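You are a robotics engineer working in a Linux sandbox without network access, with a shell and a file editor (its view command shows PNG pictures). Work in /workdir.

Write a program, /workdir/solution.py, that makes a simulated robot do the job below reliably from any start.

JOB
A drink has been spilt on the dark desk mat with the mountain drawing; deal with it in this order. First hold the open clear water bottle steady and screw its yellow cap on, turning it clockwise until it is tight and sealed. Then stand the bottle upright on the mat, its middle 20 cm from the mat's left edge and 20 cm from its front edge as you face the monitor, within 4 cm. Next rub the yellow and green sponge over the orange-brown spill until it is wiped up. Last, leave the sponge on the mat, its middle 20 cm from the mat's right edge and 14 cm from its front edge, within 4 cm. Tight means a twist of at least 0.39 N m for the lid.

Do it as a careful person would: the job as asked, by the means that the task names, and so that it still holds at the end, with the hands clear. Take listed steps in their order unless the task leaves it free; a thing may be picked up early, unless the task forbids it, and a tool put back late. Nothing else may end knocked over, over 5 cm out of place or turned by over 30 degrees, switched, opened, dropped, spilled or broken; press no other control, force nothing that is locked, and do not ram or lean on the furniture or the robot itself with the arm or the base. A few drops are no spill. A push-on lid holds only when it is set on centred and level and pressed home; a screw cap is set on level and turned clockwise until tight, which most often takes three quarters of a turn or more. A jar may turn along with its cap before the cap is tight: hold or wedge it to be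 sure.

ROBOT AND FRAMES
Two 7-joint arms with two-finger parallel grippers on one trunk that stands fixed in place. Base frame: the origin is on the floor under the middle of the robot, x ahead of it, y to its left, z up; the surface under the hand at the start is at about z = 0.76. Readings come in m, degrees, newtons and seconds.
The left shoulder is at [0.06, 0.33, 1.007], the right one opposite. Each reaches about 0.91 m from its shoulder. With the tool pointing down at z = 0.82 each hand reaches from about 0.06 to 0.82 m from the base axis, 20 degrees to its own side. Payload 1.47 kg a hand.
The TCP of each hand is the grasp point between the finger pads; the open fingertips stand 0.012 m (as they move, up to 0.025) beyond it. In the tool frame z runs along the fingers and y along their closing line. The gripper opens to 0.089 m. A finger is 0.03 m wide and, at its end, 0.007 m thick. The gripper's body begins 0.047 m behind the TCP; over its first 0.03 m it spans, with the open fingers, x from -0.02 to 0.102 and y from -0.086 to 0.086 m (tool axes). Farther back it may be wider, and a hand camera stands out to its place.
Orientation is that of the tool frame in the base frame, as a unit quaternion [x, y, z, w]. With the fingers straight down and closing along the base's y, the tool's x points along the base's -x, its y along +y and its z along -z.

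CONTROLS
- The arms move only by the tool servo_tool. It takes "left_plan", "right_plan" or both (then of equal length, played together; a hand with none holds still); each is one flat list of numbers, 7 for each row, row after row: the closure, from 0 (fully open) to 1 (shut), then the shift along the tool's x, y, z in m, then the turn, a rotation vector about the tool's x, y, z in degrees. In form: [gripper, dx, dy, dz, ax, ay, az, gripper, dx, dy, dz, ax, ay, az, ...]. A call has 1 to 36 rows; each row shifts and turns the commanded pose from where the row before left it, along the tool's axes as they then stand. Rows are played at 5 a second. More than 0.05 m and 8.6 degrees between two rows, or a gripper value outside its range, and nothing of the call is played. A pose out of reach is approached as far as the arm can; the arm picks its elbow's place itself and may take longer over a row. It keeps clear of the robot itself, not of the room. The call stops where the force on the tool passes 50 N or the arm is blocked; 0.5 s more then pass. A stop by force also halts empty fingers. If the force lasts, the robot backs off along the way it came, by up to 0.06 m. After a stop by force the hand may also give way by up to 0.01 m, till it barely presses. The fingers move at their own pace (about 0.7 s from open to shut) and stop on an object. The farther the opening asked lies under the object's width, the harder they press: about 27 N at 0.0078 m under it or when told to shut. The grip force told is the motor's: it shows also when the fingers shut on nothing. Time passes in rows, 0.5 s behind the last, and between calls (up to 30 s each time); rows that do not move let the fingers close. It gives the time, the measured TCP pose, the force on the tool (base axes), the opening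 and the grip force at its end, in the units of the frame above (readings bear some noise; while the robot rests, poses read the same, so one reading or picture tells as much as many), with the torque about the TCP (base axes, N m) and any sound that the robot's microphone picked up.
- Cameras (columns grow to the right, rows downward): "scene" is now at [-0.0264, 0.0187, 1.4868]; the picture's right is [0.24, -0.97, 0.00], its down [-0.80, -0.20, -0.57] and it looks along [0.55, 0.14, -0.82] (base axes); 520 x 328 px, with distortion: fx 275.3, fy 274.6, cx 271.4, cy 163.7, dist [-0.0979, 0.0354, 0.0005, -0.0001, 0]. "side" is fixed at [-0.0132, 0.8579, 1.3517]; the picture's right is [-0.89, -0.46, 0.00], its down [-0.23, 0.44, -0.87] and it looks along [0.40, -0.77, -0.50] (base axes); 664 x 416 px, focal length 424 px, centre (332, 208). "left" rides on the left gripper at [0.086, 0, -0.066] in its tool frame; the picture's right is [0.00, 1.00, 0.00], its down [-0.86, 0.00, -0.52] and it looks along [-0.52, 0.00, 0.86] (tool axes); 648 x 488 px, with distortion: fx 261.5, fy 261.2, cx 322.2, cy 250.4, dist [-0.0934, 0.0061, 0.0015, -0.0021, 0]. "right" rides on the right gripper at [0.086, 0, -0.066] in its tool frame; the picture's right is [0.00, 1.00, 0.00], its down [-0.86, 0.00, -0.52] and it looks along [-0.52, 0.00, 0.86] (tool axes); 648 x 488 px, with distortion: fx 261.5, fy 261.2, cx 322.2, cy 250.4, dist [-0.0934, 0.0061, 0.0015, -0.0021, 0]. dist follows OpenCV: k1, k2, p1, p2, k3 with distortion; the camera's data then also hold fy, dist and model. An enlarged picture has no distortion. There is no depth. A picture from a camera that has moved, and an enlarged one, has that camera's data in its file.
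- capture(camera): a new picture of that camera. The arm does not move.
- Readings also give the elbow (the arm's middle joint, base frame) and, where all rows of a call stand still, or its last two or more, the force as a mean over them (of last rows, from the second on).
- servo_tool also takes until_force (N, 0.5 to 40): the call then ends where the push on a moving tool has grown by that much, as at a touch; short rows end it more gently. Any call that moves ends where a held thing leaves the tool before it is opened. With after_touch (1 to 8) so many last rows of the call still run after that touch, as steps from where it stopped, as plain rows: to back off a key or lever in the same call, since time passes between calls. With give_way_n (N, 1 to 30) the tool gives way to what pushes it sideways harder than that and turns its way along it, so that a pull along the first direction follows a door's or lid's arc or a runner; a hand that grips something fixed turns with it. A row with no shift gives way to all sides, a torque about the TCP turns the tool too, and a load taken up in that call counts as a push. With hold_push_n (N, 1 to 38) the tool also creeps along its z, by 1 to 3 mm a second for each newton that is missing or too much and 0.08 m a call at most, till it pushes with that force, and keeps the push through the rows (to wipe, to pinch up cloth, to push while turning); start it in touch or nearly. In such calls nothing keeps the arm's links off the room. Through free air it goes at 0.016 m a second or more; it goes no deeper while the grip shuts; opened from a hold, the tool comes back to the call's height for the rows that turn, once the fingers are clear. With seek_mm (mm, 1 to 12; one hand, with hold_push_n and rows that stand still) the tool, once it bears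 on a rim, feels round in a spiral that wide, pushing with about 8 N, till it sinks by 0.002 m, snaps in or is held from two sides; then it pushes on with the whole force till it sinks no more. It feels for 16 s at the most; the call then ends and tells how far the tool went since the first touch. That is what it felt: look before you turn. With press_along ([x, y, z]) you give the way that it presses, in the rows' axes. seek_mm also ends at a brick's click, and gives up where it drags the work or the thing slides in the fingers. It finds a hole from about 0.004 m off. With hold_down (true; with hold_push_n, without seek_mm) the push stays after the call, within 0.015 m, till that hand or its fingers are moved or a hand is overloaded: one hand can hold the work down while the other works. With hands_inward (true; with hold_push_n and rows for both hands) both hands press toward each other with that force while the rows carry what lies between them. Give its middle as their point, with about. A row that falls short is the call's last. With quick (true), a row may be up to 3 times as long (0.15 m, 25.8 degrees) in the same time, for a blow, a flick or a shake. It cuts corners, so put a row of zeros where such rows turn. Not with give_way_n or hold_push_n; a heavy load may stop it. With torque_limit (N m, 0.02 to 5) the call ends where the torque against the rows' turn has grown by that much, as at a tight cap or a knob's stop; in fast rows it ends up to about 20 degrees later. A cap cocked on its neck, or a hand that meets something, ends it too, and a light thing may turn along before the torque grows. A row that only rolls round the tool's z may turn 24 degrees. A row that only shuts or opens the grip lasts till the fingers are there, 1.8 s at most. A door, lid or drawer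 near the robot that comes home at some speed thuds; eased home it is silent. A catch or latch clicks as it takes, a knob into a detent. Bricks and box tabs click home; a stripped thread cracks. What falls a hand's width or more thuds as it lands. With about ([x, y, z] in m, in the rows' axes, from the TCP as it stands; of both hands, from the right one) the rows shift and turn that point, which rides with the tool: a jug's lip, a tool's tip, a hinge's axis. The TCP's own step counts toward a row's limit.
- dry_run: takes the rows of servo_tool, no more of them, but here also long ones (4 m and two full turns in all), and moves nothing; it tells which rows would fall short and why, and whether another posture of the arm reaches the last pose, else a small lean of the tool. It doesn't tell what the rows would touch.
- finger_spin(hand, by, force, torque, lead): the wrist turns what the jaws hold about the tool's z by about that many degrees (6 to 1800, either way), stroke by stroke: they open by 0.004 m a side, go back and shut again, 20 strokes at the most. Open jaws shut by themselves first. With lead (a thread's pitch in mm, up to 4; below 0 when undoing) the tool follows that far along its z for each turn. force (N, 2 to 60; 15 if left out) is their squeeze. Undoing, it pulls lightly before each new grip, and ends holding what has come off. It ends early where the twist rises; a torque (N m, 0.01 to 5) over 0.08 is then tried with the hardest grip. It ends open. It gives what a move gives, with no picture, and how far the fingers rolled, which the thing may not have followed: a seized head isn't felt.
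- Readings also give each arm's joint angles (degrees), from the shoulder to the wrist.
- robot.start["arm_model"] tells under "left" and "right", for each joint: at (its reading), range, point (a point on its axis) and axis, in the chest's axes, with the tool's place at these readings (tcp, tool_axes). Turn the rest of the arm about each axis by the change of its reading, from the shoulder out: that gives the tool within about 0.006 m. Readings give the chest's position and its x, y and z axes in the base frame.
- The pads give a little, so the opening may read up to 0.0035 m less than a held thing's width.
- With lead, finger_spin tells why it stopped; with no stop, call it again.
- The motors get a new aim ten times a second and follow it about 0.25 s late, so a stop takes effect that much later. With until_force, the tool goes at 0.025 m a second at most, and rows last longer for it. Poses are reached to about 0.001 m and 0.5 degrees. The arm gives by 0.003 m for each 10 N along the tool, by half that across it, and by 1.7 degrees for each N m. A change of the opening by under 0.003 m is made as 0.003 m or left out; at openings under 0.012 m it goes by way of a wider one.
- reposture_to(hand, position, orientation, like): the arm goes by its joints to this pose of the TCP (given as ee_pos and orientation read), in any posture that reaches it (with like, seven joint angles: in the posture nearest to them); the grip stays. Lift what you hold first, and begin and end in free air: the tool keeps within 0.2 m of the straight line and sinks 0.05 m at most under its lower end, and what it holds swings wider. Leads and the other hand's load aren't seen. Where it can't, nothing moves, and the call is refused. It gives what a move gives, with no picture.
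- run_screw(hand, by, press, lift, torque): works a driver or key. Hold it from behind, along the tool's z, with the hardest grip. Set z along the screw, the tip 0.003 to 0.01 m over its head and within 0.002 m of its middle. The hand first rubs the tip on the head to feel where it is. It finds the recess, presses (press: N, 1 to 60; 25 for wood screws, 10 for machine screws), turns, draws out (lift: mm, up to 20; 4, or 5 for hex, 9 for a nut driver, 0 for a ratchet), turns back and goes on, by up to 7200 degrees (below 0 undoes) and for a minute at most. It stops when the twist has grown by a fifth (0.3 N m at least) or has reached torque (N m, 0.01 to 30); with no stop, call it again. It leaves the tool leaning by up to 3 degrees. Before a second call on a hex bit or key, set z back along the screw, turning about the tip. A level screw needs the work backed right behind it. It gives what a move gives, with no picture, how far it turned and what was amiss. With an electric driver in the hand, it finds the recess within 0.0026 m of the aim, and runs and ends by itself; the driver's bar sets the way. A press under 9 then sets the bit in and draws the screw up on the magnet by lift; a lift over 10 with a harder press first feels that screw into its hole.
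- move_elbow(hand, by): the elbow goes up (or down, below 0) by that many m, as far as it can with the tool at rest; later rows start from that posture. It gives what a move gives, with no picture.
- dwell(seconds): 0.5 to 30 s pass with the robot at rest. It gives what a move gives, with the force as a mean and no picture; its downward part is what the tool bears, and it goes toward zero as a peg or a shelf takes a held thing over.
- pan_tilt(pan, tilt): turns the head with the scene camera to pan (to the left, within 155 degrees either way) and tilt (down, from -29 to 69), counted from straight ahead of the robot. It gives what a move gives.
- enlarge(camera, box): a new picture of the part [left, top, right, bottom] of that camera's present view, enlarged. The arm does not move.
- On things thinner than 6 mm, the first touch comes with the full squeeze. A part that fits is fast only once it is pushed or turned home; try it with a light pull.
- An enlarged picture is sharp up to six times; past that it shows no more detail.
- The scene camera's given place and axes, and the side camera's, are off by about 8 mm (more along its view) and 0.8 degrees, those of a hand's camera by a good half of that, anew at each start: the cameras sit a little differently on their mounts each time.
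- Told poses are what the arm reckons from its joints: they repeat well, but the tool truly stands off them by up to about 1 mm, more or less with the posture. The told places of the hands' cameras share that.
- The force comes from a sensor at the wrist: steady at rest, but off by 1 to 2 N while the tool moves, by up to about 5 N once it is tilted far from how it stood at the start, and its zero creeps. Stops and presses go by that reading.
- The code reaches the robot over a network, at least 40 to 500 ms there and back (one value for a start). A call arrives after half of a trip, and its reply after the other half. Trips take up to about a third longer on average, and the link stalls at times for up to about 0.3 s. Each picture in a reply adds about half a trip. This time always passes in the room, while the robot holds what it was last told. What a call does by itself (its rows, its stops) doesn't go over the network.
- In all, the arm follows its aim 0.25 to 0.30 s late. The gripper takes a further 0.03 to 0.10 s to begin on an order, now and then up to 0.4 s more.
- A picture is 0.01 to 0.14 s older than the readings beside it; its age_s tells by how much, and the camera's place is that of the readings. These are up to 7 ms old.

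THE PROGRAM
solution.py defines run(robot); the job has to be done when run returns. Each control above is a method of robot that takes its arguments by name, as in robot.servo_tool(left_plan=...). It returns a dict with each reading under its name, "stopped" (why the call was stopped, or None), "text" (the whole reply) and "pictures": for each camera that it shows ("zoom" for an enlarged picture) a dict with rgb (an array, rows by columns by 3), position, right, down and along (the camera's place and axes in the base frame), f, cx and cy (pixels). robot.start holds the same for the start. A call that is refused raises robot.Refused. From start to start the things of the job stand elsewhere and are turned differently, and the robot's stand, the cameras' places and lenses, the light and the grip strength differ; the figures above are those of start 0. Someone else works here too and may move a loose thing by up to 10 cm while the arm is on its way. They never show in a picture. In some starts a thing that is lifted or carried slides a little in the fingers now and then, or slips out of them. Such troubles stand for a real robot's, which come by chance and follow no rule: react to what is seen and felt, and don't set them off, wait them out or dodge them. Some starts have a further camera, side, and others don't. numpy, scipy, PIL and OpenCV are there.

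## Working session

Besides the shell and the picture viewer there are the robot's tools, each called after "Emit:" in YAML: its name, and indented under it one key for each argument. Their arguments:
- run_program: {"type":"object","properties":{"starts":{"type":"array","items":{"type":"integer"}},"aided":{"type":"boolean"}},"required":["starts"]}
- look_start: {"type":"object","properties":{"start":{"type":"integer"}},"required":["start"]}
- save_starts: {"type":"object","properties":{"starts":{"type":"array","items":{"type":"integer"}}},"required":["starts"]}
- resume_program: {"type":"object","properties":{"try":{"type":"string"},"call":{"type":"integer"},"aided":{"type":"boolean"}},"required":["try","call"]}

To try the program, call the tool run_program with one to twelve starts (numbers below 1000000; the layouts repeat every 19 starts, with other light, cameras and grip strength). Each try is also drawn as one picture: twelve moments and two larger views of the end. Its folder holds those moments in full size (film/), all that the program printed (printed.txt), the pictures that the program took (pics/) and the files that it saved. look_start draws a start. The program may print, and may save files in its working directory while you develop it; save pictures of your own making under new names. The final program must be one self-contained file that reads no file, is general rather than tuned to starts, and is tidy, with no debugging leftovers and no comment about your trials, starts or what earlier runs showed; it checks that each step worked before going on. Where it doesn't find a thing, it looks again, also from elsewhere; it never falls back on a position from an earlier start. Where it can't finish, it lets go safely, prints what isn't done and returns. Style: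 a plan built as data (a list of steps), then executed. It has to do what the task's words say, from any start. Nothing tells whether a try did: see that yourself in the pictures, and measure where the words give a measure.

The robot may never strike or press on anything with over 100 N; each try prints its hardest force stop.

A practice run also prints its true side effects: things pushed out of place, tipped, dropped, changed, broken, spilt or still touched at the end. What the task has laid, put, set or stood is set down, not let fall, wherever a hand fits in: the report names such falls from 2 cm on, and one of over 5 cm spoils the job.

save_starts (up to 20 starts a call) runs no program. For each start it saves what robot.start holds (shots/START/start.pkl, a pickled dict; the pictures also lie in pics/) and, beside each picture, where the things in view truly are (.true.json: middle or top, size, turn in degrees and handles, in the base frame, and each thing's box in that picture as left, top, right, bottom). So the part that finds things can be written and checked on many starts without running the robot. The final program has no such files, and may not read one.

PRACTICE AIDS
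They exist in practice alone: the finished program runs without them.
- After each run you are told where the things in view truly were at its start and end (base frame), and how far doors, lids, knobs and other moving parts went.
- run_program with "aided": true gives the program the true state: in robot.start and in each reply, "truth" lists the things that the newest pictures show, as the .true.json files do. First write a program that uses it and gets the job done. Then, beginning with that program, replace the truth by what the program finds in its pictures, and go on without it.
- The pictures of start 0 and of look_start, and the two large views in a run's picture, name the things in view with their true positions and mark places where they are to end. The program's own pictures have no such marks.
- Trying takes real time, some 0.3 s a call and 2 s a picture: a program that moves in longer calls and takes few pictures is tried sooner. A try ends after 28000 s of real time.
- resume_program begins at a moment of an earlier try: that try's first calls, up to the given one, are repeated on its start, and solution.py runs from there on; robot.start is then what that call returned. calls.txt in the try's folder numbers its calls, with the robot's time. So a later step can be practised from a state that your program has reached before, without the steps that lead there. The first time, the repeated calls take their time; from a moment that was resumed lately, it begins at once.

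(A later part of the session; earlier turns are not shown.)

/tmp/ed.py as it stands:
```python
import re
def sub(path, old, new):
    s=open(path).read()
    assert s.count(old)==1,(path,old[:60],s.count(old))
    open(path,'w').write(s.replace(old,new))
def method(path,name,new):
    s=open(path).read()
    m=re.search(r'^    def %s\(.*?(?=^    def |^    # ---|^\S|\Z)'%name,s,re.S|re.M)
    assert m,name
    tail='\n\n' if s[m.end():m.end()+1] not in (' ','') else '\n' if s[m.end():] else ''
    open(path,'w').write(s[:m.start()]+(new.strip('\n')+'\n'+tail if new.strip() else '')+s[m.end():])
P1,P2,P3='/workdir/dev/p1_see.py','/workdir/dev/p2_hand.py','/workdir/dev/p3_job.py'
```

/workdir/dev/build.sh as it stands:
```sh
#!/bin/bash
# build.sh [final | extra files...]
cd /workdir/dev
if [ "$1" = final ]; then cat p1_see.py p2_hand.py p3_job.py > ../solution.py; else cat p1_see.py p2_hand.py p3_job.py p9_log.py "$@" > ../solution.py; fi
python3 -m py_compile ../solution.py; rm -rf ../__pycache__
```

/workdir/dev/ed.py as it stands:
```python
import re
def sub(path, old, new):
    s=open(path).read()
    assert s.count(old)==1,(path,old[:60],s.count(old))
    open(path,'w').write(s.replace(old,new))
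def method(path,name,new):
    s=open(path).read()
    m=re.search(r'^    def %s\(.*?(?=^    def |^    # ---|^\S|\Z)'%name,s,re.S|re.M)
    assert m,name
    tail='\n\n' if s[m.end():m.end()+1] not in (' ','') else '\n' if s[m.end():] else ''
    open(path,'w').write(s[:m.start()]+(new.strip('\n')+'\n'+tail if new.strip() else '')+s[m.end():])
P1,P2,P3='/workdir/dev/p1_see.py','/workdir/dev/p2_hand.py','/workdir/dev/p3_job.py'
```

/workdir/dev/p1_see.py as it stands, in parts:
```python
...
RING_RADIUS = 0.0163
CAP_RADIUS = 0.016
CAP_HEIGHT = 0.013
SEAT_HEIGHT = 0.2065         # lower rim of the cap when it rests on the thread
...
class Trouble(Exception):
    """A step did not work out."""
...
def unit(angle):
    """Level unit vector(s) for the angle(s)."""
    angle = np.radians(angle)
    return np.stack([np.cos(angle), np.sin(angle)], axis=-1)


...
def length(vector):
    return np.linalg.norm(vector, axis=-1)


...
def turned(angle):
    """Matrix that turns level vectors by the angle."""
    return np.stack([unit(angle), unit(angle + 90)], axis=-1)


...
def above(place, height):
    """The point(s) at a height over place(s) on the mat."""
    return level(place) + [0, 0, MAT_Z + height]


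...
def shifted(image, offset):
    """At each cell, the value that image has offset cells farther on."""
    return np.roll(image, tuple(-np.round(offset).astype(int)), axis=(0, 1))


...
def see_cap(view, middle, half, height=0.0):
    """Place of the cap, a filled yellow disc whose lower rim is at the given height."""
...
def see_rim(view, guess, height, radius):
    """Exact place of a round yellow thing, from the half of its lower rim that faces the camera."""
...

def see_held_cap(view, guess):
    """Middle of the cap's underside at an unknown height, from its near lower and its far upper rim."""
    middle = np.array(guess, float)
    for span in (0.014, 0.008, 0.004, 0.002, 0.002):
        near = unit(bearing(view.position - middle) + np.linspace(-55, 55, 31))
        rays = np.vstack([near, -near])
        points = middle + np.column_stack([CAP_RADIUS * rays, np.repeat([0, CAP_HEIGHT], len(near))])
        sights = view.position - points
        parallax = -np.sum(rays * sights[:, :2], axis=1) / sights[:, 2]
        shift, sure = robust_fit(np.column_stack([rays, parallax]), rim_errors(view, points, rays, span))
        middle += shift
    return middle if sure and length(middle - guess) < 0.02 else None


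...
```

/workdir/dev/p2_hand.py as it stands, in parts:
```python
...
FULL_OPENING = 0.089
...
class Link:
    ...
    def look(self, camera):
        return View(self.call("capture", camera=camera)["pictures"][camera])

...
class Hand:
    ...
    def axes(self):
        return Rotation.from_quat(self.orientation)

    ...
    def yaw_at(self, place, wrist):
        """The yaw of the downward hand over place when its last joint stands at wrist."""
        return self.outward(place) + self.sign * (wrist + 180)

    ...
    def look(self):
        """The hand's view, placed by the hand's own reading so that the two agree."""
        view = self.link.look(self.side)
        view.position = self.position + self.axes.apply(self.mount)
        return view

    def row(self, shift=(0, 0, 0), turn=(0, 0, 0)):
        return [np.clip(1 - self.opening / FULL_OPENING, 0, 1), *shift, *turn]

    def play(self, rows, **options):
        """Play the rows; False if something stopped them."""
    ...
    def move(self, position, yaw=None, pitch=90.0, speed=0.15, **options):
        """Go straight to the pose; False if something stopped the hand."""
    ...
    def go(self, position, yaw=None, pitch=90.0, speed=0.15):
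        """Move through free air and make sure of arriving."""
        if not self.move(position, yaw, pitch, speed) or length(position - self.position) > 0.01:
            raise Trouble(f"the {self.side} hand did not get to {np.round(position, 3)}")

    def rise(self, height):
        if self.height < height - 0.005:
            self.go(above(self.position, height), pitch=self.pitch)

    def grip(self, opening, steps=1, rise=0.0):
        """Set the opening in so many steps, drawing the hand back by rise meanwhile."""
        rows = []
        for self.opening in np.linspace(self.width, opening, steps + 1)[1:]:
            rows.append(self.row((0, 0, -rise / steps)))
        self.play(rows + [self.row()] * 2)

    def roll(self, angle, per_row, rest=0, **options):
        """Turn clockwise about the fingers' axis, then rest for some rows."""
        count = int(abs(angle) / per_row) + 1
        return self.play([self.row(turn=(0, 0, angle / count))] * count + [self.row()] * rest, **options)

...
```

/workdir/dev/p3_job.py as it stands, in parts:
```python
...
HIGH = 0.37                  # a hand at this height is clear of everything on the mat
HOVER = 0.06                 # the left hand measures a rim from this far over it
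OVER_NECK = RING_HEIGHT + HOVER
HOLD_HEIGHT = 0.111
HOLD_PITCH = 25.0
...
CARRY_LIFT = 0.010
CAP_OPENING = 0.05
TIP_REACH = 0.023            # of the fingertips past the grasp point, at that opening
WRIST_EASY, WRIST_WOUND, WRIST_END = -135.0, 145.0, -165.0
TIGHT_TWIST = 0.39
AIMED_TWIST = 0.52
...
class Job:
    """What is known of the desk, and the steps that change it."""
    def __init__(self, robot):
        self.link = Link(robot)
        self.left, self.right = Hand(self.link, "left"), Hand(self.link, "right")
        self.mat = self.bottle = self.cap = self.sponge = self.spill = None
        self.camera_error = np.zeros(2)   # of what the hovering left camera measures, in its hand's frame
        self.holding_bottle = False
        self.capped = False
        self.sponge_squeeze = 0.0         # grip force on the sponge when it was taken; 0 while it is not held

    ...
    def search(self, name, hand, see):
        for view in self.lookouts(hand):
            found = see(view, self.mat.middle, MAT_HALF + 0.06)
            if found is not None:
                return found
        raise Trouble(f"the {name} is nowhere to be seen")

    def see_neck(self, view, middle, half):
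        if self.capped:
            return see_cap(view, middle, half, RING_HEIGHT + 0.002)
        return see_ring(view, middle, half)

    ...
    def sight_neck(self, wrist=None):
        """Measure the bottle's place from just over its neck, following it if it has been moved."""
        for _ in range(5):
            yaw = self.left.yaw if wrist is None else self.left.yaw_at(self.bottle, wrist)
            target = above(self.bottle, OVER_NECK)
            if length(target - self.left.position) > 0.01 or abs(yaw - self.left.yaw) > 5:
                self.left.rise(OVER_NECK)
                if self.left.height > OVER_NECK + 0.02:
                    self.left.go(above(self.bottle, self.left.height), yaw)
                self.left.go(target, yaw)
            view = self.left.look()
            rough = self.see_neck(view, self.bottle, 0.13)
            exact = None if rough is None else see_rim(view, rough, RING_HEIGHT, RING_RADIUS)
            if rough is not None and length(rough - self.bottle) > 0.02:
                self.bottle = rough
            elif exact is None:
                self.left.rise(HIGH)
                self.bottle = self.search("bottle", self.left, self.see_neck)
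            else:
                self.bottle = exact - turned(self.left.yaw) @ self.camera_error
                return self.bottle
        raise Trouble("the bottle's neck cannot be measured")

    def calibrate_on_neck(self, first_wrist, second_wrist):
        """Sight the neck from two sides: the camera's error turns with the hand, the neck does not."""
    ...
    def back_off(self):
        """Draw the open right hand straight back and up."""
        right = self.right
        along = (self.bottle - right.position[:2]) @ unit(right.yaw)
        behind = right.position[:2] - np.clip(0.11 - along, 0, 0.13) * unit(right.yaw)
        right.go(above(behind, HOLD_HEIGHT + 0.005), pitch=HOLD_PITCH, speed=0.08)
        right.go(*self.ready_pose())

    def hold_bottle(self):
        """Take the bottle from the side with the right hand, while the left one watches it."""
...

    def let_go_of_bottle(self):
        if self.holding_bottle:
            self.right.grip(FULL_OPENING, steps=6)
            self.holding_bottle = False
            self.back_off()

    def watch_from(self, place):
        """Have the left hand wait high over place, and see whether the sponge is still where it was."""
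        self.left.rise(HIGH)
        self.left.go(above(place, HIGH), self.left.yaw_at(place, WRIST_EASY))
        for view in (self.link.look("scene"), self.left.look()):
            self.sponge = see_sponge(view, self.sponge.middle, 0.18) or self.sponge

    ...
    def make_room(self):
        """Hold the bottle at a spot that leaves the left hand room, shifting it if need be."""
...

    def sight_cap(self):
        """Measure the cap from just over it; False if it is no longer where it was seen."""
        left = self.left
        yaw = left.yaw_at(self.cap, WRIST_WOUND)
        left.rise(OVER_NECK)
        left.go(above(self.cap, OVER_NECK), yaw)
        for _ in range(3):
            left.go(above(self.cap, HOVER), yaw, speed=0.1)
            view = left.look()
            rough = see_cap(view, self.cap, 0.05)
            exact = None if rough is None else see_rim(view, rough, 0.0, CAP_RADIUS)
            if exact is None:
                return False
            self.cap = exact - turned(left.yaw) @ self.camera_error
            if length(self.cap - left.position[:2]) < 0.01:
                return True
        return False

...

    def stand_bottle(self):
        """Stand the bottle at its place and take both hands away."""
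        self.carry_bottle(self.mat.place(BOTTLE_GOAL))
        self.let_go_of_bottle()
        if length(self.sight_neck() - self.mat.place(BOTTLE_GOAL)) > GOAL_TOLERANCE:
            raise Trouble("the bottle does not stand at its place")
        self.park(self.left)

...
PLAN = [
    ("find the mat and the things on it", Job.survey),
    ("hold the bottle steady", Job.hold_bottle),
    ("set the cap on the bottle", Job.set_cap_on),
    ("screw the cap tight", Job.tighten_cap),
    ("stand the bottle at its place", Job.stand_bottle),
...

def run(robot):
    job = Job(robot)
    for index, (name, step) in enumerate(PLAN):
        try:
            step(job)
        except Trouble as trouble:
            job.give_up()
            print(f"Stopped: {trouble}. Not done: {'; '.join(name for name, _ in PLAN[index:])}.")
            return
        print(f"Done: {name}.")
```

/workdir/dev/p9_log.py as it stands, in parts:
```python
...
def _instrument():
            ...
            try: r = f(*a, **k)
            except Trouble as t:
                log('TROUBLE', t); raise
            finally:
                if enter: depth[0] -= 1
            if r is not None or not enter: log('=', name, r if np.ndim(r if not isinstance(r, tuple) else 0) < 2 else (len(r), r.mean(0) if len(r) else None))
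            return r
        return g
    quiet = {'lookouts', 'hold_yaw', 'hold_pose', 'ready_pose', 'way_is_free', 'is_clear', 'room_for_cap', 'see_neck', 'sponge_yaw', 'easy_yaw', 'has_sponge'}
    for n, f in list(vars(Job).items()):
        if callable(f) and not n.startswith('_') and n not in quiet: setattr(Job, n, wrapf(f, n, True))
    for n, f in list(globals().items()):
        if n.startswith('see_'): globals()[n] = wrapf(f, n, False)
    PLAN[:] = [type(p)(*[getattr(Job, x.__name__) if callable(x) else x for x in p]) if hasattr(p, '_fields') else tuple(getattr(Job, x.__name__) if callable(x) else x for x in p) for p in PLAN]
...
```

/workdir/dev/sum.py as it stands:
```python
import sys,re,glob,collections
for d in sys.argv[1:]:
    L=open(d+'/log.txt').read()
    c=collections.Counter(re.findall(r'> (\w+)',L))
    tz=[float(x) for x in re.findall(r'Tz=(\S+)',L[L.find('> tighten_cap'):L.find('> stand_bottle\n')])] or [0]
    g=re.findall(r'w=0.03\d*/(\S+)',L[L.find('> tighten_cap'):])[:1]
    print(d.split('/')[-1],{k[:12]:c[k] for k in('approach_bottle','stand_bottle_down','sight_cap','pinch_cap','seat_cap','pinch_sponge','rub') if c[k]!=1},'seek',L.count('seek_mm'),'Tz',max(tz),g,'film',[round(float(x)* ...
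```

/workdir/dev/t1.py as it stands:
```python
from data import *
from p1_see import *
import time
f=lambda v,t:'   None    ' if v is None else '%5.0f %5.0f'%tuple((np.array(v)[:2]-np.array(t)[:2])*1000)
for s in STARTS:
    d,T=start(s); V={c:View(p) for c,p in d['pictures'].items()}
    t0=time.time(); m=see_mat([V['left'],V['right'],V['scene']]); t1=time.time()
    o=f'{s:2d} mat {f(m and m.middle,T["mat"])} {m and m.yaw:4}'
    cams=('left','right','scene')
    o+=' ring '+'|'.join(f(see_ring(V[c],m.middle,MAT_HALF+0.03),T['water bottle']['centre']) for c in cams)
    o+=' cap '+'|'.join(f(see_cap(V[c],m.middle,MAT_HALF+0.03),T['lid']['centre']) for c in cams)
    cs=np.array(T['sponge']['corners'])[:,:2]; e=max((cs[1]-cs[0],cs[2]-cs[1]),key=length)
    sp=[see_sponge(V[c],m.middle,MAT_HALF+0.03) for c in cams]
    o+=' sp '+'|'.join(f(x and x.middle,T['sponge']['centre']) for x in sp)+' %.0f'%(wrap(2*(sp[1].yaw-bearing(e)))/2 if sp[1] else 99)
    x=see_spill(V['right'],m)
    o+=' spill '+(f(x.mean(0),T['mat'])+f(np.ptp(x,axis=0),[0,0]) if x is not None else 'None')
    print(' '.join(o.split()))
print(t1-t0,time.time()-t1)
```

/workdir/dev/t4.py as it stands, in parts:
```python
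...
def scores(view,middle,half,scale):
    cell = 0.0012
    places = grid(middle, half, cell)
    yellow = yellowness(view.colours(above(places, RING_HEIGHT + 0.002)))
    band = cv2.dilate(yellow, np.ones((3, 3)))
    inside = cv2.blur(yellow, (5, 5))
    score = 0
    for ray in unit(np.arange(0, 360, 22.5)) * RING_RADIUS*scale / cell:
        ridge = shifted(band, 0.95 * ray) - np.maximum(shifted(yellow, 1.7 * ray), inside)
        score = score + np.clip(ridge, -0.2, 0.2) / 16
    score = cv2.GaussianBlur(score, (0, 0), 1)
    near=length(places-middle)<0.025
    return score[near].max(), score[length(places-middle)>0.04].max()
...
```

```bash
cd /workdir/dev; cat > /tmp/e1.py <<'E'
exec(open('/workdir/dev/ed.py').read())
sub(P1,'''    score = 0
    for ray in unit(np.arange(0, 360, 22.5)) * RING_RADIUS / cell:
        ridge = shifted(band, 0.95 * ray) - np.maximum(shifted(yellow, 1.7 * ray), inside)
        score = score + np.clip(ridge, -0.2, 0.2) / 16
    score = cv2.GaussianBlur(score, (0, 0), 1)
''','''    scores = []
    for radius in (0.77 * RING_RADIUS, 0.92 * RING_RADIUS):
        ridges = [shifted(band, ray) - np.maximum(shifted(yellow, 1.8 * ray), inside)
                  for ray in unit(np.arange(0, 360, 22.5)) * radius / cell]
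        scores.append(cv2.GaussianBlur(np.clip(ridges, -0.2, 0.2).mean(axis=0), (0, 0), 1))
    score = np.max(scores, axis=0)
''')
sub(P1,'''def see_held_cap(view, guess):''','''def see_held_cap(view, guess, doubt):''')
sub(P1,'''for span in (0.014, 0.008, 0.004, 0.002, 0.002):''','''for span in (doubt, doubt / 2, 0.003, 0.002, 0.002):''')
sub(P1,'''    return middle if sure and length(middle - guess) < 0.02 else None''','''    return middle if sure and length(middle - guess) < 2.5 * doubt else None''')

sub(P3,'''CAP_OPENING = 0.05
''','''CAP_OPENING = 0.05
CAP_DROP = 0.026             # of the held cap's underside below the grasp point
''')
sub(P3,'''        self.capped = False
''','''        self.held_cap = None              # middle of its underside in the left tool's axes, while it is held
        self.capped = False
''')
sub(P3,'''            rough = self.see_neck(view, self.bottle, 0.13)
            exact''','''            rough = self.see_neck(view, self.bottle, 0.055)
            if rough is None:
                rough = self.see_neck(view, self.bottle, 0.15)
            exact''')
sub(P3,'''            if rough is not None and length(rough - self.bottle) > 0.02:
                self.bottle = rough
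            elif exact is None:
                self.left.rise(HIGH)
                self.bottle = self.search("bottle", self.left, self.see_neck)
''','''            if rough is not None and length(rough - self.bottle) > 0.02:
                self.bottle = rough
            elif exact is None:
                self.left.rise(HIGH)
                self.bottle = self.search("bottle", self.left, self.see_neck)
''')
method(P3,'let_go_of_bottle','''
    def let_go_of_bottle(self):
        """Set the bottle down if it is lifted, open the right hand and take it away."""
        right = self.right
        if right.pitch > 80 or right.height > OVER_NECK:
            return
        if self.holding_bottle and right.height > HOLD_HEIGHT + 0.003:
            right.move(above(right.position, HOLD_HEIGHT - 0.002), pitch=HOLD_PITCH, speed=0.008, until_force=2.5)
        right.grip(FULL_OPENING, steps=6)
        self.holding_bottle = False
        self.back_off()
''')
s=open(P3).read()
a=s.index('    def sight_cap('); b=s.index('    def stand_bottle(')
s=s[:a]+'''    def sight_cap(self, wrist):
        """Measure the cap from just over it; False if it is no longer where it was seen."""
        left = self.left
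        yaw = left.yaw_at(self.cap, wrist)
        left.rise(OVER_NECK)
        left.go(above(self.cap, OVER_NECK), yaw)
        for _ in range(3):
            left.go(above(self.cap, HOVER), yaw, speed=0.1)
            view = left.look()
            rough = see_cap(view, self.cap, 0.05)
            exact = None if rough is None else see_rim(view, rough, 0.0, CAP_RADIUS)
            if exact is None:
                return False
            self.cap = exact - turned(left.yaw) @ self.camera_error
            if length(self.cap - left.position[:2]) < 0.01:
                return True
        return False

    def pinch_cap(self):
        """Feel for the mat beside the cap and close on the cap; False if the fingers do not get it."""
        left = self.left
        left.go(above(self.cap, TIP_REACH + CAP_HEIGHT + 0.005), speed=0.05)
        left.move(above(self.cap, TIP_REACH - 0.008), speed=0.012, until_force=3)
        if left.height > TIP_REACH + 0.006:
            return False
        left.go(above(self.cap, left.height + CAP_DROP - TIP_REACH))
        return self.close_on_cap(self.cap)

    def close_on_cap(self, place):
        left = self.left
        left.grip(2 * CAP_RADIUS - 0.002, steps=4)
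        left.grip(0.0)
        self.held_cap = np.array([(left.position[:2] - place) @ unit(left.yaw), 0, CAP_DROP])
        return self.has_cap()

    def has_cap(self):
        return abs(self.left.width - 2 * CAP_RADIUS) < 0.003

    def cap_in_hand(self, guess, doubts):
        """Where the camera sees the held cap, in the tool's axes."""
        left = self.left
        view = left.look()
        for doubt in doubts:
            seen = see_held_cap(view, left.position + left.axes.apply(guess), doubt)
            if seen is not None and self.has_cap():
                return left.axes.inv().apply(seen - left.position)
        return None

    def carry_cap(self, wrist):
        """Bring the cap over the neck and see how it has slid; False if it is lost or has slid too far."""
        left = self.left
        before = self.cap_in_hand(self.held_cap, (0.014, 0.02))
        if (before is None or not left.move(above(self.cap, OVER_NECK))
                or not left.move(above(self.bottle, OVER_NECK), left.yaw_at(self.bottle, wrist))):
            return False
        after = self.cap_in_hand(before, (0.004, 0.012))
        if after is None:
            return False
        if length(after - before) > 0.003:
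            self.held_cap += (after - before) * [1, 0, 1]
        return abs(self.held_cap[0]) < 0.011 and abs(self.held_cap[2] - CAP_DROP) < 0.0055

    def seat_cap(self):
        """Lower the held cap onto the neck; False if it stays up on the rim."""
        left = self.left
        seat = above(self.bottle, SEAT_HEIGHT) - left.axes.apply(self.held_cap)
        if not left.move(seat + [0, 0, 0.016], speed=0.03):
            return False
        left.move(seat - [0, 0, 0.006], speed=0.008, until_force=3)
        if left.position[2] > seat[2] + 0.002:
            left.play([left.row()] * 2, hold_push_n=6, seek_mm=5)
        self.capped = abs(left.position[2] - seat[2]) < 0.0035 and self.has_cap()
        return self.capped

    def let_go_of_cap(self):
        """Leave the cap on the neck, or set it back where it was taken from, and raise the left hand."""
        left = self.left
        if self.held_cap is None:
            return
        if not self.capped and left.width > CAP_HEIGHT / 2:
            if length(left.position[:2] - self.cap) > 0.02:
                left.rise(OVER_NECK)
                left.move(above(self.cap, OVER_NECK))
            if length(left.position[:2] - self.cap) < 0.02:
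                left.move(above(self.cap, min(CAP_DROP + 0.025, left.height)))
                left.move(above(self.cap, TIP_REACH), speed=0.012, until_force=3)
        left.grip(CAP_OPENING, steps=4)
        self.held_cap = None
        left.rise(OVER_NECK)

    def set_cap_on(self):
        """Fetch the cap and set it level on the neck of the held bottle."""
        wrist = WRIST_WOUND
        for _ in range(8):
            if self.capped:
                return
            if self.cap is None:
                self.cap = self.search("cap", self.left, see_cap)
            self.make_room()
            self.calibrate_on_neck(wrist - 180, wrist)
            if self.sight_cap(wrist):
                if not self.pinch_cap():
                    wrist = WRIST_WOUND - (WRIST_WOUND - wrist + 45) % 135
                elif self.carry_cap(wrist) and self.seat_cap():
                    return
            self.let_go_of_cap()
            self.left.rise(OVER_NECK)
            self.cap = None
        raise Trouble("the cap does not get onto the neck")

    def take_cap_on_neck(self):
        """Have the left hand hold the seated cap squarely, taking it anew if it does not."""
        left = self.left
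        if self.held_cap is None or length(above(self.bottle, SEAT_HEIGHT + CAP_DROP) - left.position) > 0.003:
            self.let_go_of_cap()
            self.hold_bottle()
            left.go(above(self.bottle, OVER_NECK), left.yaw_at(self.bottle, WRIST_WOUND))
            left.move(above(self.bottle, SEAT_HEIGHT + CAP_DROP), speed=0.02, until_force=3)
            if not self.close_on_cap(self.bottle):
                self.capped, self.cap = False, None
                raise Trouble("the cap has left the neck")

    def tighten_cap(self):
        """Turn the cap down briskly while it runs free, then in small steps until it is tight."""
        left = self.left
        self.set_cap_on()
        self.take_cap_on_neck()
        left.play([left.row()] * 3, hold_push_n=4)
        rest, top = left.torque[2], left.height
        twists = [0.0]
        while len(twists) < 18 and twists[-1] < AIMED_TWIST:
            if left.joints[6] < WRIST_END + 8:
                left.grip(CAP_OPENING)
                left.roll(-150, 15)
                left.grip(0.0, steps=4)
            if twists[-1] < 0.08:
                if len(twists) > 5:
                    break
                left.roll(min(left.joints[6] - WRIST_END - 4, 200), 6, hold_push_n=4, torque_limit=0.12)
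            left.roll(3.5, 2, rest=2)
            twists.append(left.torque[2] - rest)
        if max(twists) < TIGHT_TWIST or top - left.height < 0.0012:
            self.unscrew_cap()
            raise Trouble("the cap does not run down its thread and get tight")
        self.let_go_of_cap()
        self.sight_neck()

    def unscrew_cap(self):
        """Turn the cap back and, if it comes free, lift it off."""
        left = self.left
        left.roll(left.joints[6] - WRIST_WOUND - 15, 6, hold_push_n=1)
        self.capped = not left.move(above(left.position, OVER_NECK), speed=0.01, until_force=4)

'''+s[b:]
open(P3,'w').write(s)
method(P3,'give_up','''
    def let_go(self):
        """Set down whatever is held and take both hands up from the mat."""
        for release in (self.let_go_of_cap, lambda: self.left.rise(HIGH),
                        self.let_go_of_bottle, self.let_go_of_sponge, lambda: self.right.rise(0.25)):
            try:
                release()
            except Trouble as trouble:
                print(f"While letting go: {trouble}.")
        self.right.lean = 0.0
''')
s=open(P3).read()
s=s[:s.index('def run(')]+'''def carry_out(job, name, step):
    """Try a step a few times, letting go of everything after each failure."""
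    for _ in range(3):
        try:
            step(job)
            print(f"Done: {name}.")
            return True
        except Trouble as trouble:
            print(f"Could not {name}: {trouble}.")
            job.let_go()
    return False


def run(robot):
    job = Job(robot)
    for index, (name, step) in enumerate(PLAN):
        if not carry_out(job, name, step):
            print(f"Not done: {'; '.join(name for name, _ in PLAN[index:])}.")
            return
'''
open(P3,'w').write(s)
E
python3 /tmp/e1.py && sed -i "s/'has_sponge'}/'has_sponge', 'has_cap', 'over_sponge'}/" p9_log.py && ./build.sh && cd .. && python3 dev/t1.py 2>&1 | tail -12 | cut -c1-200
```

```text
27 mat 4 -7 0.0 ring -15 6| -7 -14| -9 3 cap -2 0| 2 -9| -4 -1 sp -2 14| 3 -5| 3 10 0 spill -56 -75 66 82
28 mat -0 1 0.0 ring 5 -1| -3 9| -7 -3 cap 9 -2| -8 11| -0 -5 sp 10 -2| -8 5| -0 3 -0 spill -64 -61 68 86
29 mat -4 1 0.5 ring -3 4| 12 7| -13 2 cap -8 3| 8 5| -10 4 sp -4 -0| 13 -1| -9 7 -1 spill -50 -67 70 84
30 mat -2 -7 0.0 ring 1 -3| -16 -8| None cap -1 -4| -9 -5| None sp 5 -13| -6 1| None 1 spill -67 -69 66 80
31 mat 2 -7 -1.0 ring 2 -3| None | 11 13 cap 3 -3| -1 -2| 15 11 sp 3 -4| -2 -1| 12 17 -1 spill -60 -69 68 84
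32 mat 4 1 -0.5 ring 0 0| 5 0| 2 0 cap 5 -2| 6 4| 2 -0 sp -3 1| 2 -3| 4 -3 -0 spill -56 -67 74 86
33 mat 2 -1 -0.5 ring 4 -6| -4 -2| -7 0 cap 7 -8| -2 0| -3 4 sp 7 -5| -1 2| -10 8 -0 spill -60 -67 68 82
34 mat -2 -1 0.0 ring 0 -2| -1 -4| 0 -16 cap 0 -3| None | 4 -19 sp 1 -1| -3 -0| 1 -10 1 spill -59 -68 66 82
35 mat -2 1 -0.5 ring -2 2| -6 -3| -8 -3 cap 4 0| -2 0| -9 -1 sp 0 6| -3 4| -11 -1 -0 spill -60 -66 66 82
36 mat -2 -7 0.0 ring -4 3| -5 -16| 1 -5 cap 0 -3| 2 -13| -5 -4 sp 5 -0| 1 -7| -5 -12 -0 spill -58 -78 68 82
37 mat 4 5 0.0 ring -2 -6| -1 3| 11 13 cap -1 -5| 2 6| 7 15 sp -0 -3| -0 7| 6 12 -0 spill -57 -63 66 82
0.6858091354370117 0.29467201232910156
```

```bash
cd /workdir
python3 dev/t1.py 2>&1 | grep -E "ring[^c]*(-?[0-9]{3}|[3-9][0-9])" | cut -c1-100
```

```text
(no output)
```

Emit:
run_program:
  starts: [55,56,57,58,60,61,64,67,72,59,66,29]
  aided: true

```text
start 55: the program ran to its end; ended at 258 s after 146 calls; force stops 0; side effects: none; picture: runs/010_start55/film.png
truly, at the start (base frame, m): water bottle middle [0.465, 0.046, 0.87], turned 87.0 degrees; desk mat top [0.37, 0.01, 0.763], turned -90.0 degrees; sponge middle [0.294, -0.25, 0.779]; headphone level knob middle [0.584, -0.216, 0.942], turned to 0.0 degrees (shut 0.0, open 270.0); monitor screen middle [0.689, 0.08, 1.184], turned to -0.0 degrees (shut 0.0, open 14.0); lens cover middle [0.639, 0.096, 1.4], turned to -0.0 degrees (shut 0.0, open 150.0); monitor power button middle [0.691, -0.246, 1.046], slid to -0.0 (shut 0.0, open 0.002); headphone amplifier middle [0.67, -0.187, 0.94], turned -90.0 degrees; webcam middle [0.681, 0.095, 1.383], turned -91.0 degrees; audio converter middle [0.671, -0.183, 0.897], turned -90.0 degrees; desk mat middle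 [0.41, -0.005, 0.762], turned -90.0 degrees; watch puck middle [0.545, -0.276, 0.793], turned to 0.0 degrees (shut 0.0, open 88.0); remote control middle [0.628, -0.054, 0.826], turned -90.0 degrees; amplifier valve middle [0.67, 0.246, 0.966], turned -90.0 degrees; amplifier volume knob middle [0.591, 0.282, 0.902], turned to 0.0 degrees (shut 0.0, open 270.0); organiser tray middle [0.646, -0.046, 0.825], turned -90.0 degrees
truly, at the end (base frame, m): water bottle middle [0.413, 0.25, 0.87], turned 99.0 degrees; desk mat top [0.37, 0.01, 0.763], turned -90.0 degrees; sponge middle [0.351, -0.251, 0.779]; lid middle [0.413, 0.25, 0.973], turned 20.0 degrees; computer power button middle [0.589, -0.335, 0.979], slid to -0.0 (shut 0.0, open 0.002); headphone level knob middle [0.584, -0.216, 0.942], turned to 0.0 degrees (shut 0.0, open 270.0); headphone gain switch middle [0.585, -0.187, 0.94], turned to -0.0 degrees (shut 0.0, open 34.0); headphone amplifier power switch middle [0.585, -0.167, 0.94], turned to -0.0 degrees (shut 0.0, open 34.0); monitor power button middle [0.691, -0.246, 1.046], slid to -0.0 (shut 0.0, open 0.002); amplifier volume knob middle [0.591, 0.282, 0.902], turned to 0.0 degrees (shut 0.0, open 270.0); input button middle [0.591, -0.216, 0.898], slid to -0.0 (shut 0.0, open 0.002); monitor screen middle [0.689, 0.08, 1.184], turned to -0.0 degrees (shut 0.0, open 14.0); amplifier gain switch middle [0.593, 0.328, 0.899], turned to -0.0 degrees (shut 0.0, open 34.0); amplifier valve middle [0.67, 0.246, 0.966], turned -90.0 degrees; headphone amplifier middle [0.67, -0.187, 0.94], turned -90.0 degrees; audio converter middle [0.671, -0.183, 0.897], turned -90.0 degrees
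truly, parts that move: headphone level knob turns from 0 (shut) to 270 (open) degrees: 0 at the start, 0 to 0 on the way, 0 at the end; monitor screen turns from 0 (shut) to 14 (open) degrees: -0 at the start, -0 to -0 on the way, -0 at the end; lens cover turns from 0 (shut) to 150 (open) degrees: -0 at the start, -0 to -0 on the way, -0 at the end; monitor power button slides from 0 (shut) to 2 (open) mm: -0 at the start, -0 to -0 on the way, -0 at the end; watch puck turns from 0 (shut) to 88 (open) degrees: 0 at the start, 0 to 0 on the way, 0 at the end; amplifier volume knob turns from 0 (shut) to 270 (open) degrees: 0 at the start, 0 to 0 on the way, 0 at the end; amplifier gain switch turns from 0 (shut) to 34 (open) degrees: -0 at the start, -0 to -0 on the way, -0 at the end; headphone gain switch turns from 0 (shut) to 34 (open) degrees: -0 at the start, -0 to -0 on the way, -0 at the end
Done: find the mat and the things on it.
Done: hold the bottle steady.
Done: set the cap on the bottle.
Done: screw the cap tight.
Done: stand the bottle at its place.
Done: wipe up the spill.
Done: leave the sponge at its place.
Done: check that all has stayed in place.

start 56: the program ran to its end; ended at 334 s after 147 calls; force stops 0; side effects: none; picture: runs/010_start56/film.png
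truly, at the start (base frame, m): water bottle middle [0.47, 0.158, 0.87], turned -6.0 degrees; desk mat top [0.42, 0.01, 0.763], turned -90.0 degrees; sponge middle [0.435, -0.185, 0.779]; headphone level knob middle [0.634, -0.216, 0.942], turned to 0.0 degrees (shut 0.0, open 270.0); lid middle [0.4, 0.15, 0.77], turned -90.0 degrees; computer power button middle [0.639, -0.335, 0.979], slid to -0.0 (shut 0.0, open 0.002); amplifier volume knob middle [0.641, 0.282, 0.902], turned to 0.0 degrees (shut 0.0, open 270.0); desk mat middle [0.461, -0.004, 0.762], turned -90.0 degrees; headphone amplifier middle [0.72, -0.186, 0.94], turned -90.0 degrees; audio converter middle [0.721, -0.183, 0.897], turned -90.0 degrees; amplifier valve middle [0.72, 0.246, 0.966], turned -90.0 degrees; watch puck middle [0.595, -0.276, 0.793], turned to 0.0 degrees (shut 0.0, open 88.0); monitor screen middle [0.739, 0.08, 1.184], turned to -0.0 degrees (shut 0.0, open 14.0); remote control middle [0.678, -0.054, 0.826], turned -90.0 degrees
truly, at the end (base frame, m): water bottle middle [0.462, 0.245, 0.87], turned 0.0 degrees; desk mat top [0.42, 0.01, 0.763], turned -90.0 degrees; sponge middle [0.406, -0.257, 0.779]; lid middle [0.462, 0.245, 0.973], turned 27.0 degrees; headphone level knob middle [0.634, -0.216, 0.942], turned to 0.0 degrees (shut 0.0, open 270.0); headphone gain switch middle [0.635, -0.187, 0.94], turned to -0.0 degrees (shut 0.0, open 34.0); headphone amplifier power switch middle [0.635, -0.167, 0.94], turned to -0.0 degrees (shut 0.0, open 34.0); input button middle [0.642, -0.216, 0.898], slid to -0.0 (shut 0.0, open 0.002); amplifier volume knob middle [0.641, 0.282, 0.902], turned to 0.0 degrees (shut 0.0, open 270.0); amplifier gain switch middle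 [0.643, 0.328, 0.899], turned to -0.0 degrees (shut 0.0, open 34.0); amplifier power switch middle [0.643, 0.35, 0.899], turned to -0.0 degrees (shut 0.0, open 34.0); monitor screen middle [0.739, 0.08, 1.184], turned to -0.0 degrees (shut 0.0, open 14.0); amplifier valve middle [0.72, 0.246, 0.966], turned -90.0 degrees; headphone amplifier middle [0.72, -0.186, 0.94], turned -90.0 degrees; watch puck middle [0.595, -0.276, 0.793], turned to 0.0 degrees (shut 0.0, open 88.0); audio converter middle [0.721, -0.183, 0.897], turned -90.0 degrees
truly, parts that move: headphone level knob turns from 0 (shut) to 270 (open) degrees: 0 at the start, 0 to 0 on the way, 0 at the end; computer power button slides from 0 (shut) to 2 (open) mm: -0 at the start, -0 to -0 on the way, -0 at the end; amplifier volume knob turns from 0 (shut) to 270 (open) degrees: 0 at the start, 0 to 0 on the way, 0 at the end; watch puck turns from 0 (shut) to 88 (open) degrees: 0 at the start, 0 to 0 on the way, 0 at the end; monitor screen turns from 0 (shut) to 14 (open) degrees: -0 at the start, -0 to -0 on the way, -0 at the end; amplifier gain switch turns from 0 (shut) to 34 (open) degrees: -0 at the start, -0 to -0 on the way, -0 at the end; amplifier power switch turns from 0 (shut) to 34 (open) degrees: -0 at the start, -0 to -0 on the way, -0 at the end; headphone gain switch turns from 0 (shut) to 34 (open) degrees: -0 at the start, -0 to -0 on the way, -0 at the end
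Done: find the mat and the things on it.
Done: hold the bottle steady.
Done: set the cap on the bottle.
Done: screw the cap tight.
Done: stand the bottle at its place.
Done: wipe up the spill.
Done: leave the sponge at its place.
Done: check that all has stayed in place.

start 57: the program ran to its end; ended at 275 s after 154 calls; force stops 0; side effects: none; picture: runs/010_start57/film.png
truly, at the start (base frame, m): water bottle middle [0.504, 0.156, 0.87], turned -102.0 degrees; desk mat top [0.37, 0.06, 0.763], turned -90.0 degrees; sponge middle [0.493, 0.006, 0.779]; headphone level knob middle [0.584, -0.166, 0.942], turned to 0.0 degrees (shut 0.0, open 270.0); monitor screen middle [0.689, 0.13, 1.184], turned to -0.0 degrees (shut 0.0, open 14.0); headphone amplifier middle [0.67, -0.137, 0.94], turned -90.0 degrees; audio converter middle [0.671, -0.133, 0.897], turned -90.0 degrees; amplifier volume knob middle [0.591, 0.332, 0.902], turned to 0.0 degrees (shut 0.0, open 270.0); monitor turntable middle [0.747, 0.122, 1.011], turned to 0.0 degrees (shut 0.0, open 6.0); remote control middle [0.628, -0.004, 0.826], turned -90.0 degrees; amplifier valve middle [0.67, 0.296, 0.966], turned -90.0 degrees; desk mat middle [0.411, 0.045, 0.762], turned -90.0 degrees; lid middle [0.35, 0.2, 0.77], turned -90.0 degrees
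truly, at the end (base frame, m): water bottle middle [0.412, 0.298, 0.87], turned -86.0 degrees; desk mat top [0.37, 0.06, 0.763], turned -90.0 degrees; sponge middle [0.348, -0.2, 0.779]; lid middle [0.412, 0.298, 0.973], turned 33.0 degrees; computer power button middle [0.589, -0.285, 0.979], slid to -0.0 (shut 0.0, open 0.002); headphone level knob middle [0.584, -0.166, 0.942], turned to 0.0 degrees (shut 0.0, open 270.0); headphone gain switch middle [0.585, -0.137, 0.94], turned to -0.0 degrees (shut 0.0, open 34.0); headphone amplifier power switch middle [0.585, -0.117, 0.94], turned to -0.0 degrees (shut 0.0, open 34.0); monitor screen middle [0.689, 0.13, 1.184], turned to -0.0 degrees (shut 0.0, open 14.0); input button middle [0.591, -0.166, 0.898], slid to -0.0 (shut 0.0, open 0.002); amplifier volume knob middle [0.591, 0.332, 0.902], turned to 0.0 degrees (shut 0.0, open 270.0); amplifier valve middle [0.67, 0.296, 0.966], turned -90.0 degrees; headphone amplifier middle [0.67, -0.137, 0.94], turned -90.0 degrees; mini computer middle [0.686, -0.347, 0.961], turned -91.0 degrees; watch puck middle [0.545, -0.226, 0.793], turned to 0.0 degrees (shut 0.0, open 88.0); portable drive middle [0.682, 0.228, 0.895], turned -90.0 degrees
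truly, parts that move: headphone level knob turns from 0 (shut) to 270 (open) degrees: 0 at the start, 0 to 0 on the way, 0 at the end; monitor screen turns from 0 (shut) to 14 (open) degrees: -0 at the start, -0 to -0 on the way, -0 at the end; amplifier volume knob turns from 0 (shut) to 270 (open) degrees: 0 at the start, 0 to 0 on the way, 0 at the end; monitor turntable turns from 0 (shut) to 6 (open) degrees: 0 at the start, 0 to 0 on the way, 0 at the end; watch puck turns from 0 (shut) to 88 (open) degrees: 0 at the start, 0 to 0 on the way, 0 at the end; computer power button slides from 0 (shut) to 2 (open) mm: -0 at the start, -0 to -0 on the way, -0 at the end; headphone gain switch turns from 0 (shut) to 34 (open) degrees: -0 at the start, -0 to -0 on the way, -0 at the end; headphone amplifier power switch turns from 0 (shut) to 34 (open) degrees: -0 at the start, -0 to -0 on the way, -0 at the end
Done: find the mat and the things on it.
Done: hold the bottle steady.
Done: set the cap on the bottle.
Done: screw the cap tight.
Done: stand the bottle at its place.
Done: wipe up the spill.
Done: leave the sponge at its place.
Done: check that all has stayed in place.

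start 58: the program ran to its end; ended at 304 s after 144 calls; force stops 0; side effects: none; picture: runs/010_start58/film.png
truly, at the start (base frame, m): water bottle middle [0.508, 0.071, 0.87], turned 53.0 degrees; desk mat top [0.37, -0.04, 0.763], turned -90.0 degrees; sponge middle [0.348, -0.234, 0.779]; headphone level knob middle [0.584, -0.266, 0.942], turned to 0.0 degrees (shut 0.0, open 270.0); monitor screen middle [0.689, 0.03, 1.184], turned to -0.0 degrees (shut 0.0, open 14.0); amplifier volume knob middle [0.591, 0.232, 0.902], turned to 0.0 degrees (shut 0.0, open 270.0); computer power button middle [0.589, -0.385, 0.979], slid to -0.0 (shut 0.0, open 0.002); amplifier valve middle [0.67, 0.196, 0.966], turned -90.0 degrees; lid middle [0.35, 0.1, 0.77], turned -90.0 degrees; headphone amplifier middle [0.67, -0.237, 0.94], turned -90.0 degrees; portable drive middle [0.682, 0.128, 0.895], turned -90.0 degrees; valve amplifier middle [0.677, 0.258, 0.906], turned -90.0 degrees; audio converter middle [0.671, -0.233, 0.897], turned -90.0 degrees; remote control middle [0.628, 0.144, 0.826], turned -90.0 degrees; desk mat middle [0.41, -0.055, 0.762], turned -90.0 degrees; monitor turntable middle [0.747, 0.022, 1.011], turned to 0.0 degrees (shut 0.0, open 6.0)
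truly, at the end (base frame, m): water bottle middle [0.415, 0.199, 0.87], turned 67.0 degrees; desk mat top [0.37, -0.04, 0.763], turned -90.0 degrees; sponge middle [0.351, -0.3, 0.779]; lid middle [0.415, 0.199, 0.973], turned 32.0 degrees; headphone level knob middle [0.584, -0.266, 0.942], turned to 0.0 degrees (shut 0.0, open 270.0); headphone gain switch middle [0.585, -0.237, 0.94], turned to -0.0 degrees (shut 0.0, open 34.0); headphone amplifier power switch middle [0.585, -0.217, 0.94], turned to -0.0 degrees (shut 0.0, open 34.0); amplifier volume knob middle [0.591, 0.232, 0.902], turned to 0.0 degrees (shut 0.0, open 270.0); input button middle [0.591, -0.266, 0.898], slid to -0.0 (shut 0.0, open 0.002); amplifier gain switch middle [0.593, 0.278, 0.899], turned to -0.0 degrees (shut 0.0, open 34.0); amplifier power switch middle [0.593, 0.3, 0.899], turned to -0.0 degrees (shut 0.0, open 34.0); amplifier valve middle [0.67, 0.196, 0.966], turned -90.0 degrees; headphone amplifier middle [0.67, -0.237, 0.94], turned -90.0 degrees; monitor screen middle [0.689, 0.03, 1.184], turned to -0.0 degrees (shut 0.0, open 14.0); audio converter middle [0.671, -0.233, 0.897], turned -90.0 degrees; valve amplifier middle [0.677, 0.258, 0.906], turned -90.0 degrees
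truly, parts that move: headphone level knob turns from 0 (shut) to 270 (open) degrees: 0 at the start, 0 to 0 on the way, 0 at the end; monitor screen turns from 0 (shut) to 14 (open) degrees: -0 at the start, -0 to -0 on the way, -0 at the end; amplifier volume knob turns from 0 (shut) to 270 (open) degrees: 0 at the start, 0 to 0 on the way, 0 at the end; computer power button slides from 0 (shut) to 2 (open) mm: -0 at the start, -0 to -0 on the way, -0 at the end; monitor turntable turns from 0 (shut) to 6 (open) degrees: 0 at the start, 0 to 0 on the way, 0 at the end; watch puck turns from 0 (shut) to 88 (open) degrees: 0 at the start, 0 to 0 on the way, 0 at the end; amplifier gain switch turns from 0 (shut) to 34 (open) degrees: -0 at the start, -0 to -0 on the way, -0 at the end; amplifier power switch turns from 0 (shut) to 34 (open) degrees: -0 at the start, -0 to -0 on the way, -0 at the end
Done: find the mat and the things on it.
Done: hold the bottle steady.
Done: set the cap on the bottle.
Done: screw the cap tight.
Done: stand the bottle at its place.
Done: wipe up the spill.
Done: leave the sponge at its place.
Done: check that all has stayed in place.

start 60: the program ran to its end; ended at 272 s after 146 calls; force stops 0; side effects: none; picture: runs/010_start60/film.png
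truly, at the start (base frame, m): water bottle middle [0.433, 0.185, 0.87], turned -99.0 degrees; desk mat top [0.37, 0.06, 0.763], turned -90.0 degrees; sponge middle [0.429, -0.23, 0.779]; headphone level knob middle [0.584, -0.166, 0.942], turned to 0.0 degrees (shut 0.0, open 270.0); monitor screen middle [0.689, 0.13, 1.184], turned to -0.0 degrees (shut 0.0, open 14.0); lens cover middle [0.639, 0.146, 1.4], turned to -0.0 degrees (shut 0.0, open 150.0); headphone amplifier middle [0.67, -0.137, 0.94], turned -90.0 degrees; webcam middle [0.682, 0.145, 1.383], turned -91.0 degrees; amplifier volume knob middle [0.591, 0.332, 0.902], turned to 0.0 degrees (shut 0.0, open 270.0); amplifier valve middle [0.67, 0.296, 0.966], turned -90.0 degrees; lid middle [0.35, 0.2, 0.77], turned -90.0 degrees; audio converter middle [0.671, -0.133, 0.897], turned -90.0 degrees; monitor turntable middle [0.747, 0.122, 1.011], turned to 0.0 degrees (shut 0.0, open 6.0); portable drive middle [0.682, 0.228, 0.895], turned -90.0 degrees; desk mat middle [0.411, 0.045, 0.762], turned -90.0 degrees
truly, at the end (base frame, m): water bottle middle [0.412, 0.3, 0.87], turned -93.0 degrees; desk mat top [0.37, 0.06, 0.763], turned -90.0 degrees; sponge middle [0.348, -0.195, 0.779]; lid middle [0.412, 0.3, 0.973], turned 24.0 degrees; computer power button middle [0.589, -0.285, 0.979], slid to -0.0 (shut 0.0, open 0.002); headphone level knob middle [0.584, -0.166, 0.942], turned to 0.0 degrees (shut 0.0, open 270.0); headphone gain switch middle [0.585, -0.137, 0.94], turned to -0.0 degrees (shut 0.0, open 34.0); headphone amplifier power switch middle [0.585, -0.117, 0.94], turned to -0.0 degrees (shut 0.0, open 34.0); monitor screen middle [0.689, 0.13, 1.184], turned to -0.0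 degrees (shut 0.0, open 14.0); input button middle [0.591, -0.166, 0.898], slid to -0.0 (shut 0.0, open 0.002); amplifier volume knob middle [0.591, 0.332, 0.902], turned to 0.0 degrees (shut 0.0, open 270.0); amplifier valve middle [0.67, 0.296, 0.966], turned -90.0 degrees; lens cover middle [0.639, 0.146, 1.4], turned to -0.0 degrees (shut 0.0, open 150.0); headphone amplifier middle [0.67, -0.137, 0.94], turned -90.0 degrees; mini computer middle [0.686, -0.347, 0.961], turned -91.0 degrees; webcam middle [0.682, 0.145, 1.383], turned -91.0 degrees
truly, parts that move: headphone level knob turns from 0 (shut) to 270 (open) degrees: 0 at the start, 0 to 0 on the way, 0 at the end; monitor screen turns from 0 (shut) to 14 (open) degrees: -0 at the start, -0 to -0 on the way, -0 at the end; lens cover turns from 0 (shut) to 150 (open) degrees: -0 at the start, -0 to -0 on the way, -0 at the end; amplifier volume knob turns from 0 (shut) to 270 (open) degrees: 0 at the start, 0 to 0 on the way, 0 at the end; monitor turntable turns from 0 (shut) to 6 (open) degrees: 0 at the start, 0 to 0 on the way, 0 at the end; watch puck turns from 0 (shut) to 88 (open) degrees: 0 at the start, 0 to 0 on the way, 0 at the end; computer power button slides from 0 (shut) to 2 (open) mm: -0 at the start, -0 to -0 on the way, -0 at the end; headphone gain switch turns from 0 (shut) to 34 (open) degrees: -0 at the start, -0 to -0 on the way, -0 at the end
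Done: find the mat and the things on it.
Done: hold the bottle steady.
Done: set the cap on the bottle.
Done: screw the cap tight.
Done: stand the bottle at its place.
Done: wipe up the spill.
Done: leave the sponge at its place.
Done: check that all has stayed in place.

start 61: the program ran to its end; ended at 267 s after 159 calls; force stops 0; side effects: none; picture: runs/010_start61/film.png
truly, at the start (base frame, m): water bottle middle [0.406, 0.071, 0.87], turned -50.0 degrees; desk mat top [0.47, 0.01, 0.763], turned -90.0 degrees; sponge middle [0.376, -0.218, 0.779]; lid middle [0.45, 0.15, 0.77], turned -90.0 degrees; headphone level knob middle [0.684, -0.216, 0.942], turned to 0.0 degrees (shut 0.0, open 270.0); computer power button middle [0.689, -0.335, 0.979], slid to -0.0 (shut 0.0, open 0.002); amplifier volume knob middle [0.691, 0.282, 0.902], turned to 0.0 degrees (shut 0.0, open 270.0); monitor screen middle [0.789, 0.08, 1.184], turned to -0.0 degrees (shut 0.0, open 14.0); desk mat middle [0.51, -0.004, 0.762], turned -90.0 degrees
truly, at the end (base frame, m): water bottle middle [0.513, 0.244, 0.87], turned -50.0 degrees; desk mat top [0.47, 0.01, 0.763], turned -90.0 degrees; sponge middle [0.444, -0.248, 0.779]; lid middle [0.513, 0.244, 0.973], turned -6.0 degrees; headphone level knob middle [0.684, -0.216, 0.942], turned to 0.0 degrees (shut 0.0, open 270.0); input button middle [0.692, -0.216, 0.898], slid to -0.0 (shut 0.0, open 0.002); amplifier volume knob middle [0.691, 0.282, 0.902], turned to 0.0 degrees (shut 0.0, open 270.0); amplifier gain switch middle [0.693, 0.328, 0.899], turned to -0.0 degrees (shut 0.0, open 34.0); amplifier power switch middle [0.693, 0.35, 0.899], turned to -0.0 degrees (shut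 0.0, open 34.0); monitor power button middle [0.791, -0.245, 1.046], slid to -0.0 (shut 0.0, open 0.002)
truly, parts that move: headphone level knob turns from 0 (shut) to 270 (open) degrees: 0 at the start, 0 to 0 on the way, 0 at the end; computer power button slides from 0 (shut) to 2 (open) mm: -0 at the start, -0 to -0 on the way, -0 at the end; amplifier volume knob turns from 0 (shut) to 270 (open) degrees: 0 at the start, 0 to 0 on the way, 0 at the end; monitor screen turns from 0 (shut) to 14 (open) degrees: -0 at the start, -0 to -0 on the way, -0 at the end; monitor power button slides from 0 (shut) to 2 (open) mm: -0 at the start, -0 to -0 on the way, -0 at the end; amplifier gain switch turns from 0 (shut) to 34 (open) degrees: -0 at the start, -0 to -0 on the way, -0 at the end; amplifier power switch turns from 0 (shut) to 34 (open) degrees: -0 at the start, -0 to -0 on the way, -0 at the end; input button slides from 0 (shut) to 2 (open) mm: -0 at the start, -0 to -0 on the way, -0 at the end
Done: find the mat and the things on it.
Done: hold the bottle steady.
Done: set the cap on the bottle.
Done: screw the cap tight.
Done: stand the bottle at its place.
Done: wipe up the spill.
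Done: leave the sponge at its place.
Done: check that all has stayed in place.

start 64: the program ran to its end; ended at 276 s after 158 calls; force stops 0; side effects: none; picture: runs/010_start64/film.png
truly, at the start (base frame, m): water bottle middle [0.474, 0.146, 0.87], turned 12.0 degrees; desk mat top [0.42, 0.01, 0.763], turned -90.0 degrees; sponge middle [0.403, -0.173, 0.779]; headphone level knob middle [0.634, -0.216, 0.942], turned to 0.0 degrees (shut 0.0, open 270.0); monitor screen middle [0.739, 0.08, 1.184], turned to -0.0 degrees (shut 0.0, open 14.0); lid middle [0.4, 0.15, 0.77], turned -90.0 degrees; amplifier volume knob middle [0.641, 0.282, 0.902], turned to 0.0 degrees (shut 0.0, open 270.0); input button middle [0.641, -0.216, 0.898], slid to -0.0 (shut 0.0, open 0.002); computer power button middle [0.639, -0.335, 0.979], slid to -0.0 (shut 0.0, open 0.002); monitor power button middle [0.741, -0.246, 1.046], slid to -0.0 (shut 0.0, open 0.002); amplifier valve middle [0.72, 0.246, 0.966], turned -90.0 degrees; headphone amplifier middle [0.72, -0.187, 0.94], turned -90.0 degrees; desk mat middle [0.46, -0.005, 0.762], turned -90.0 degrees
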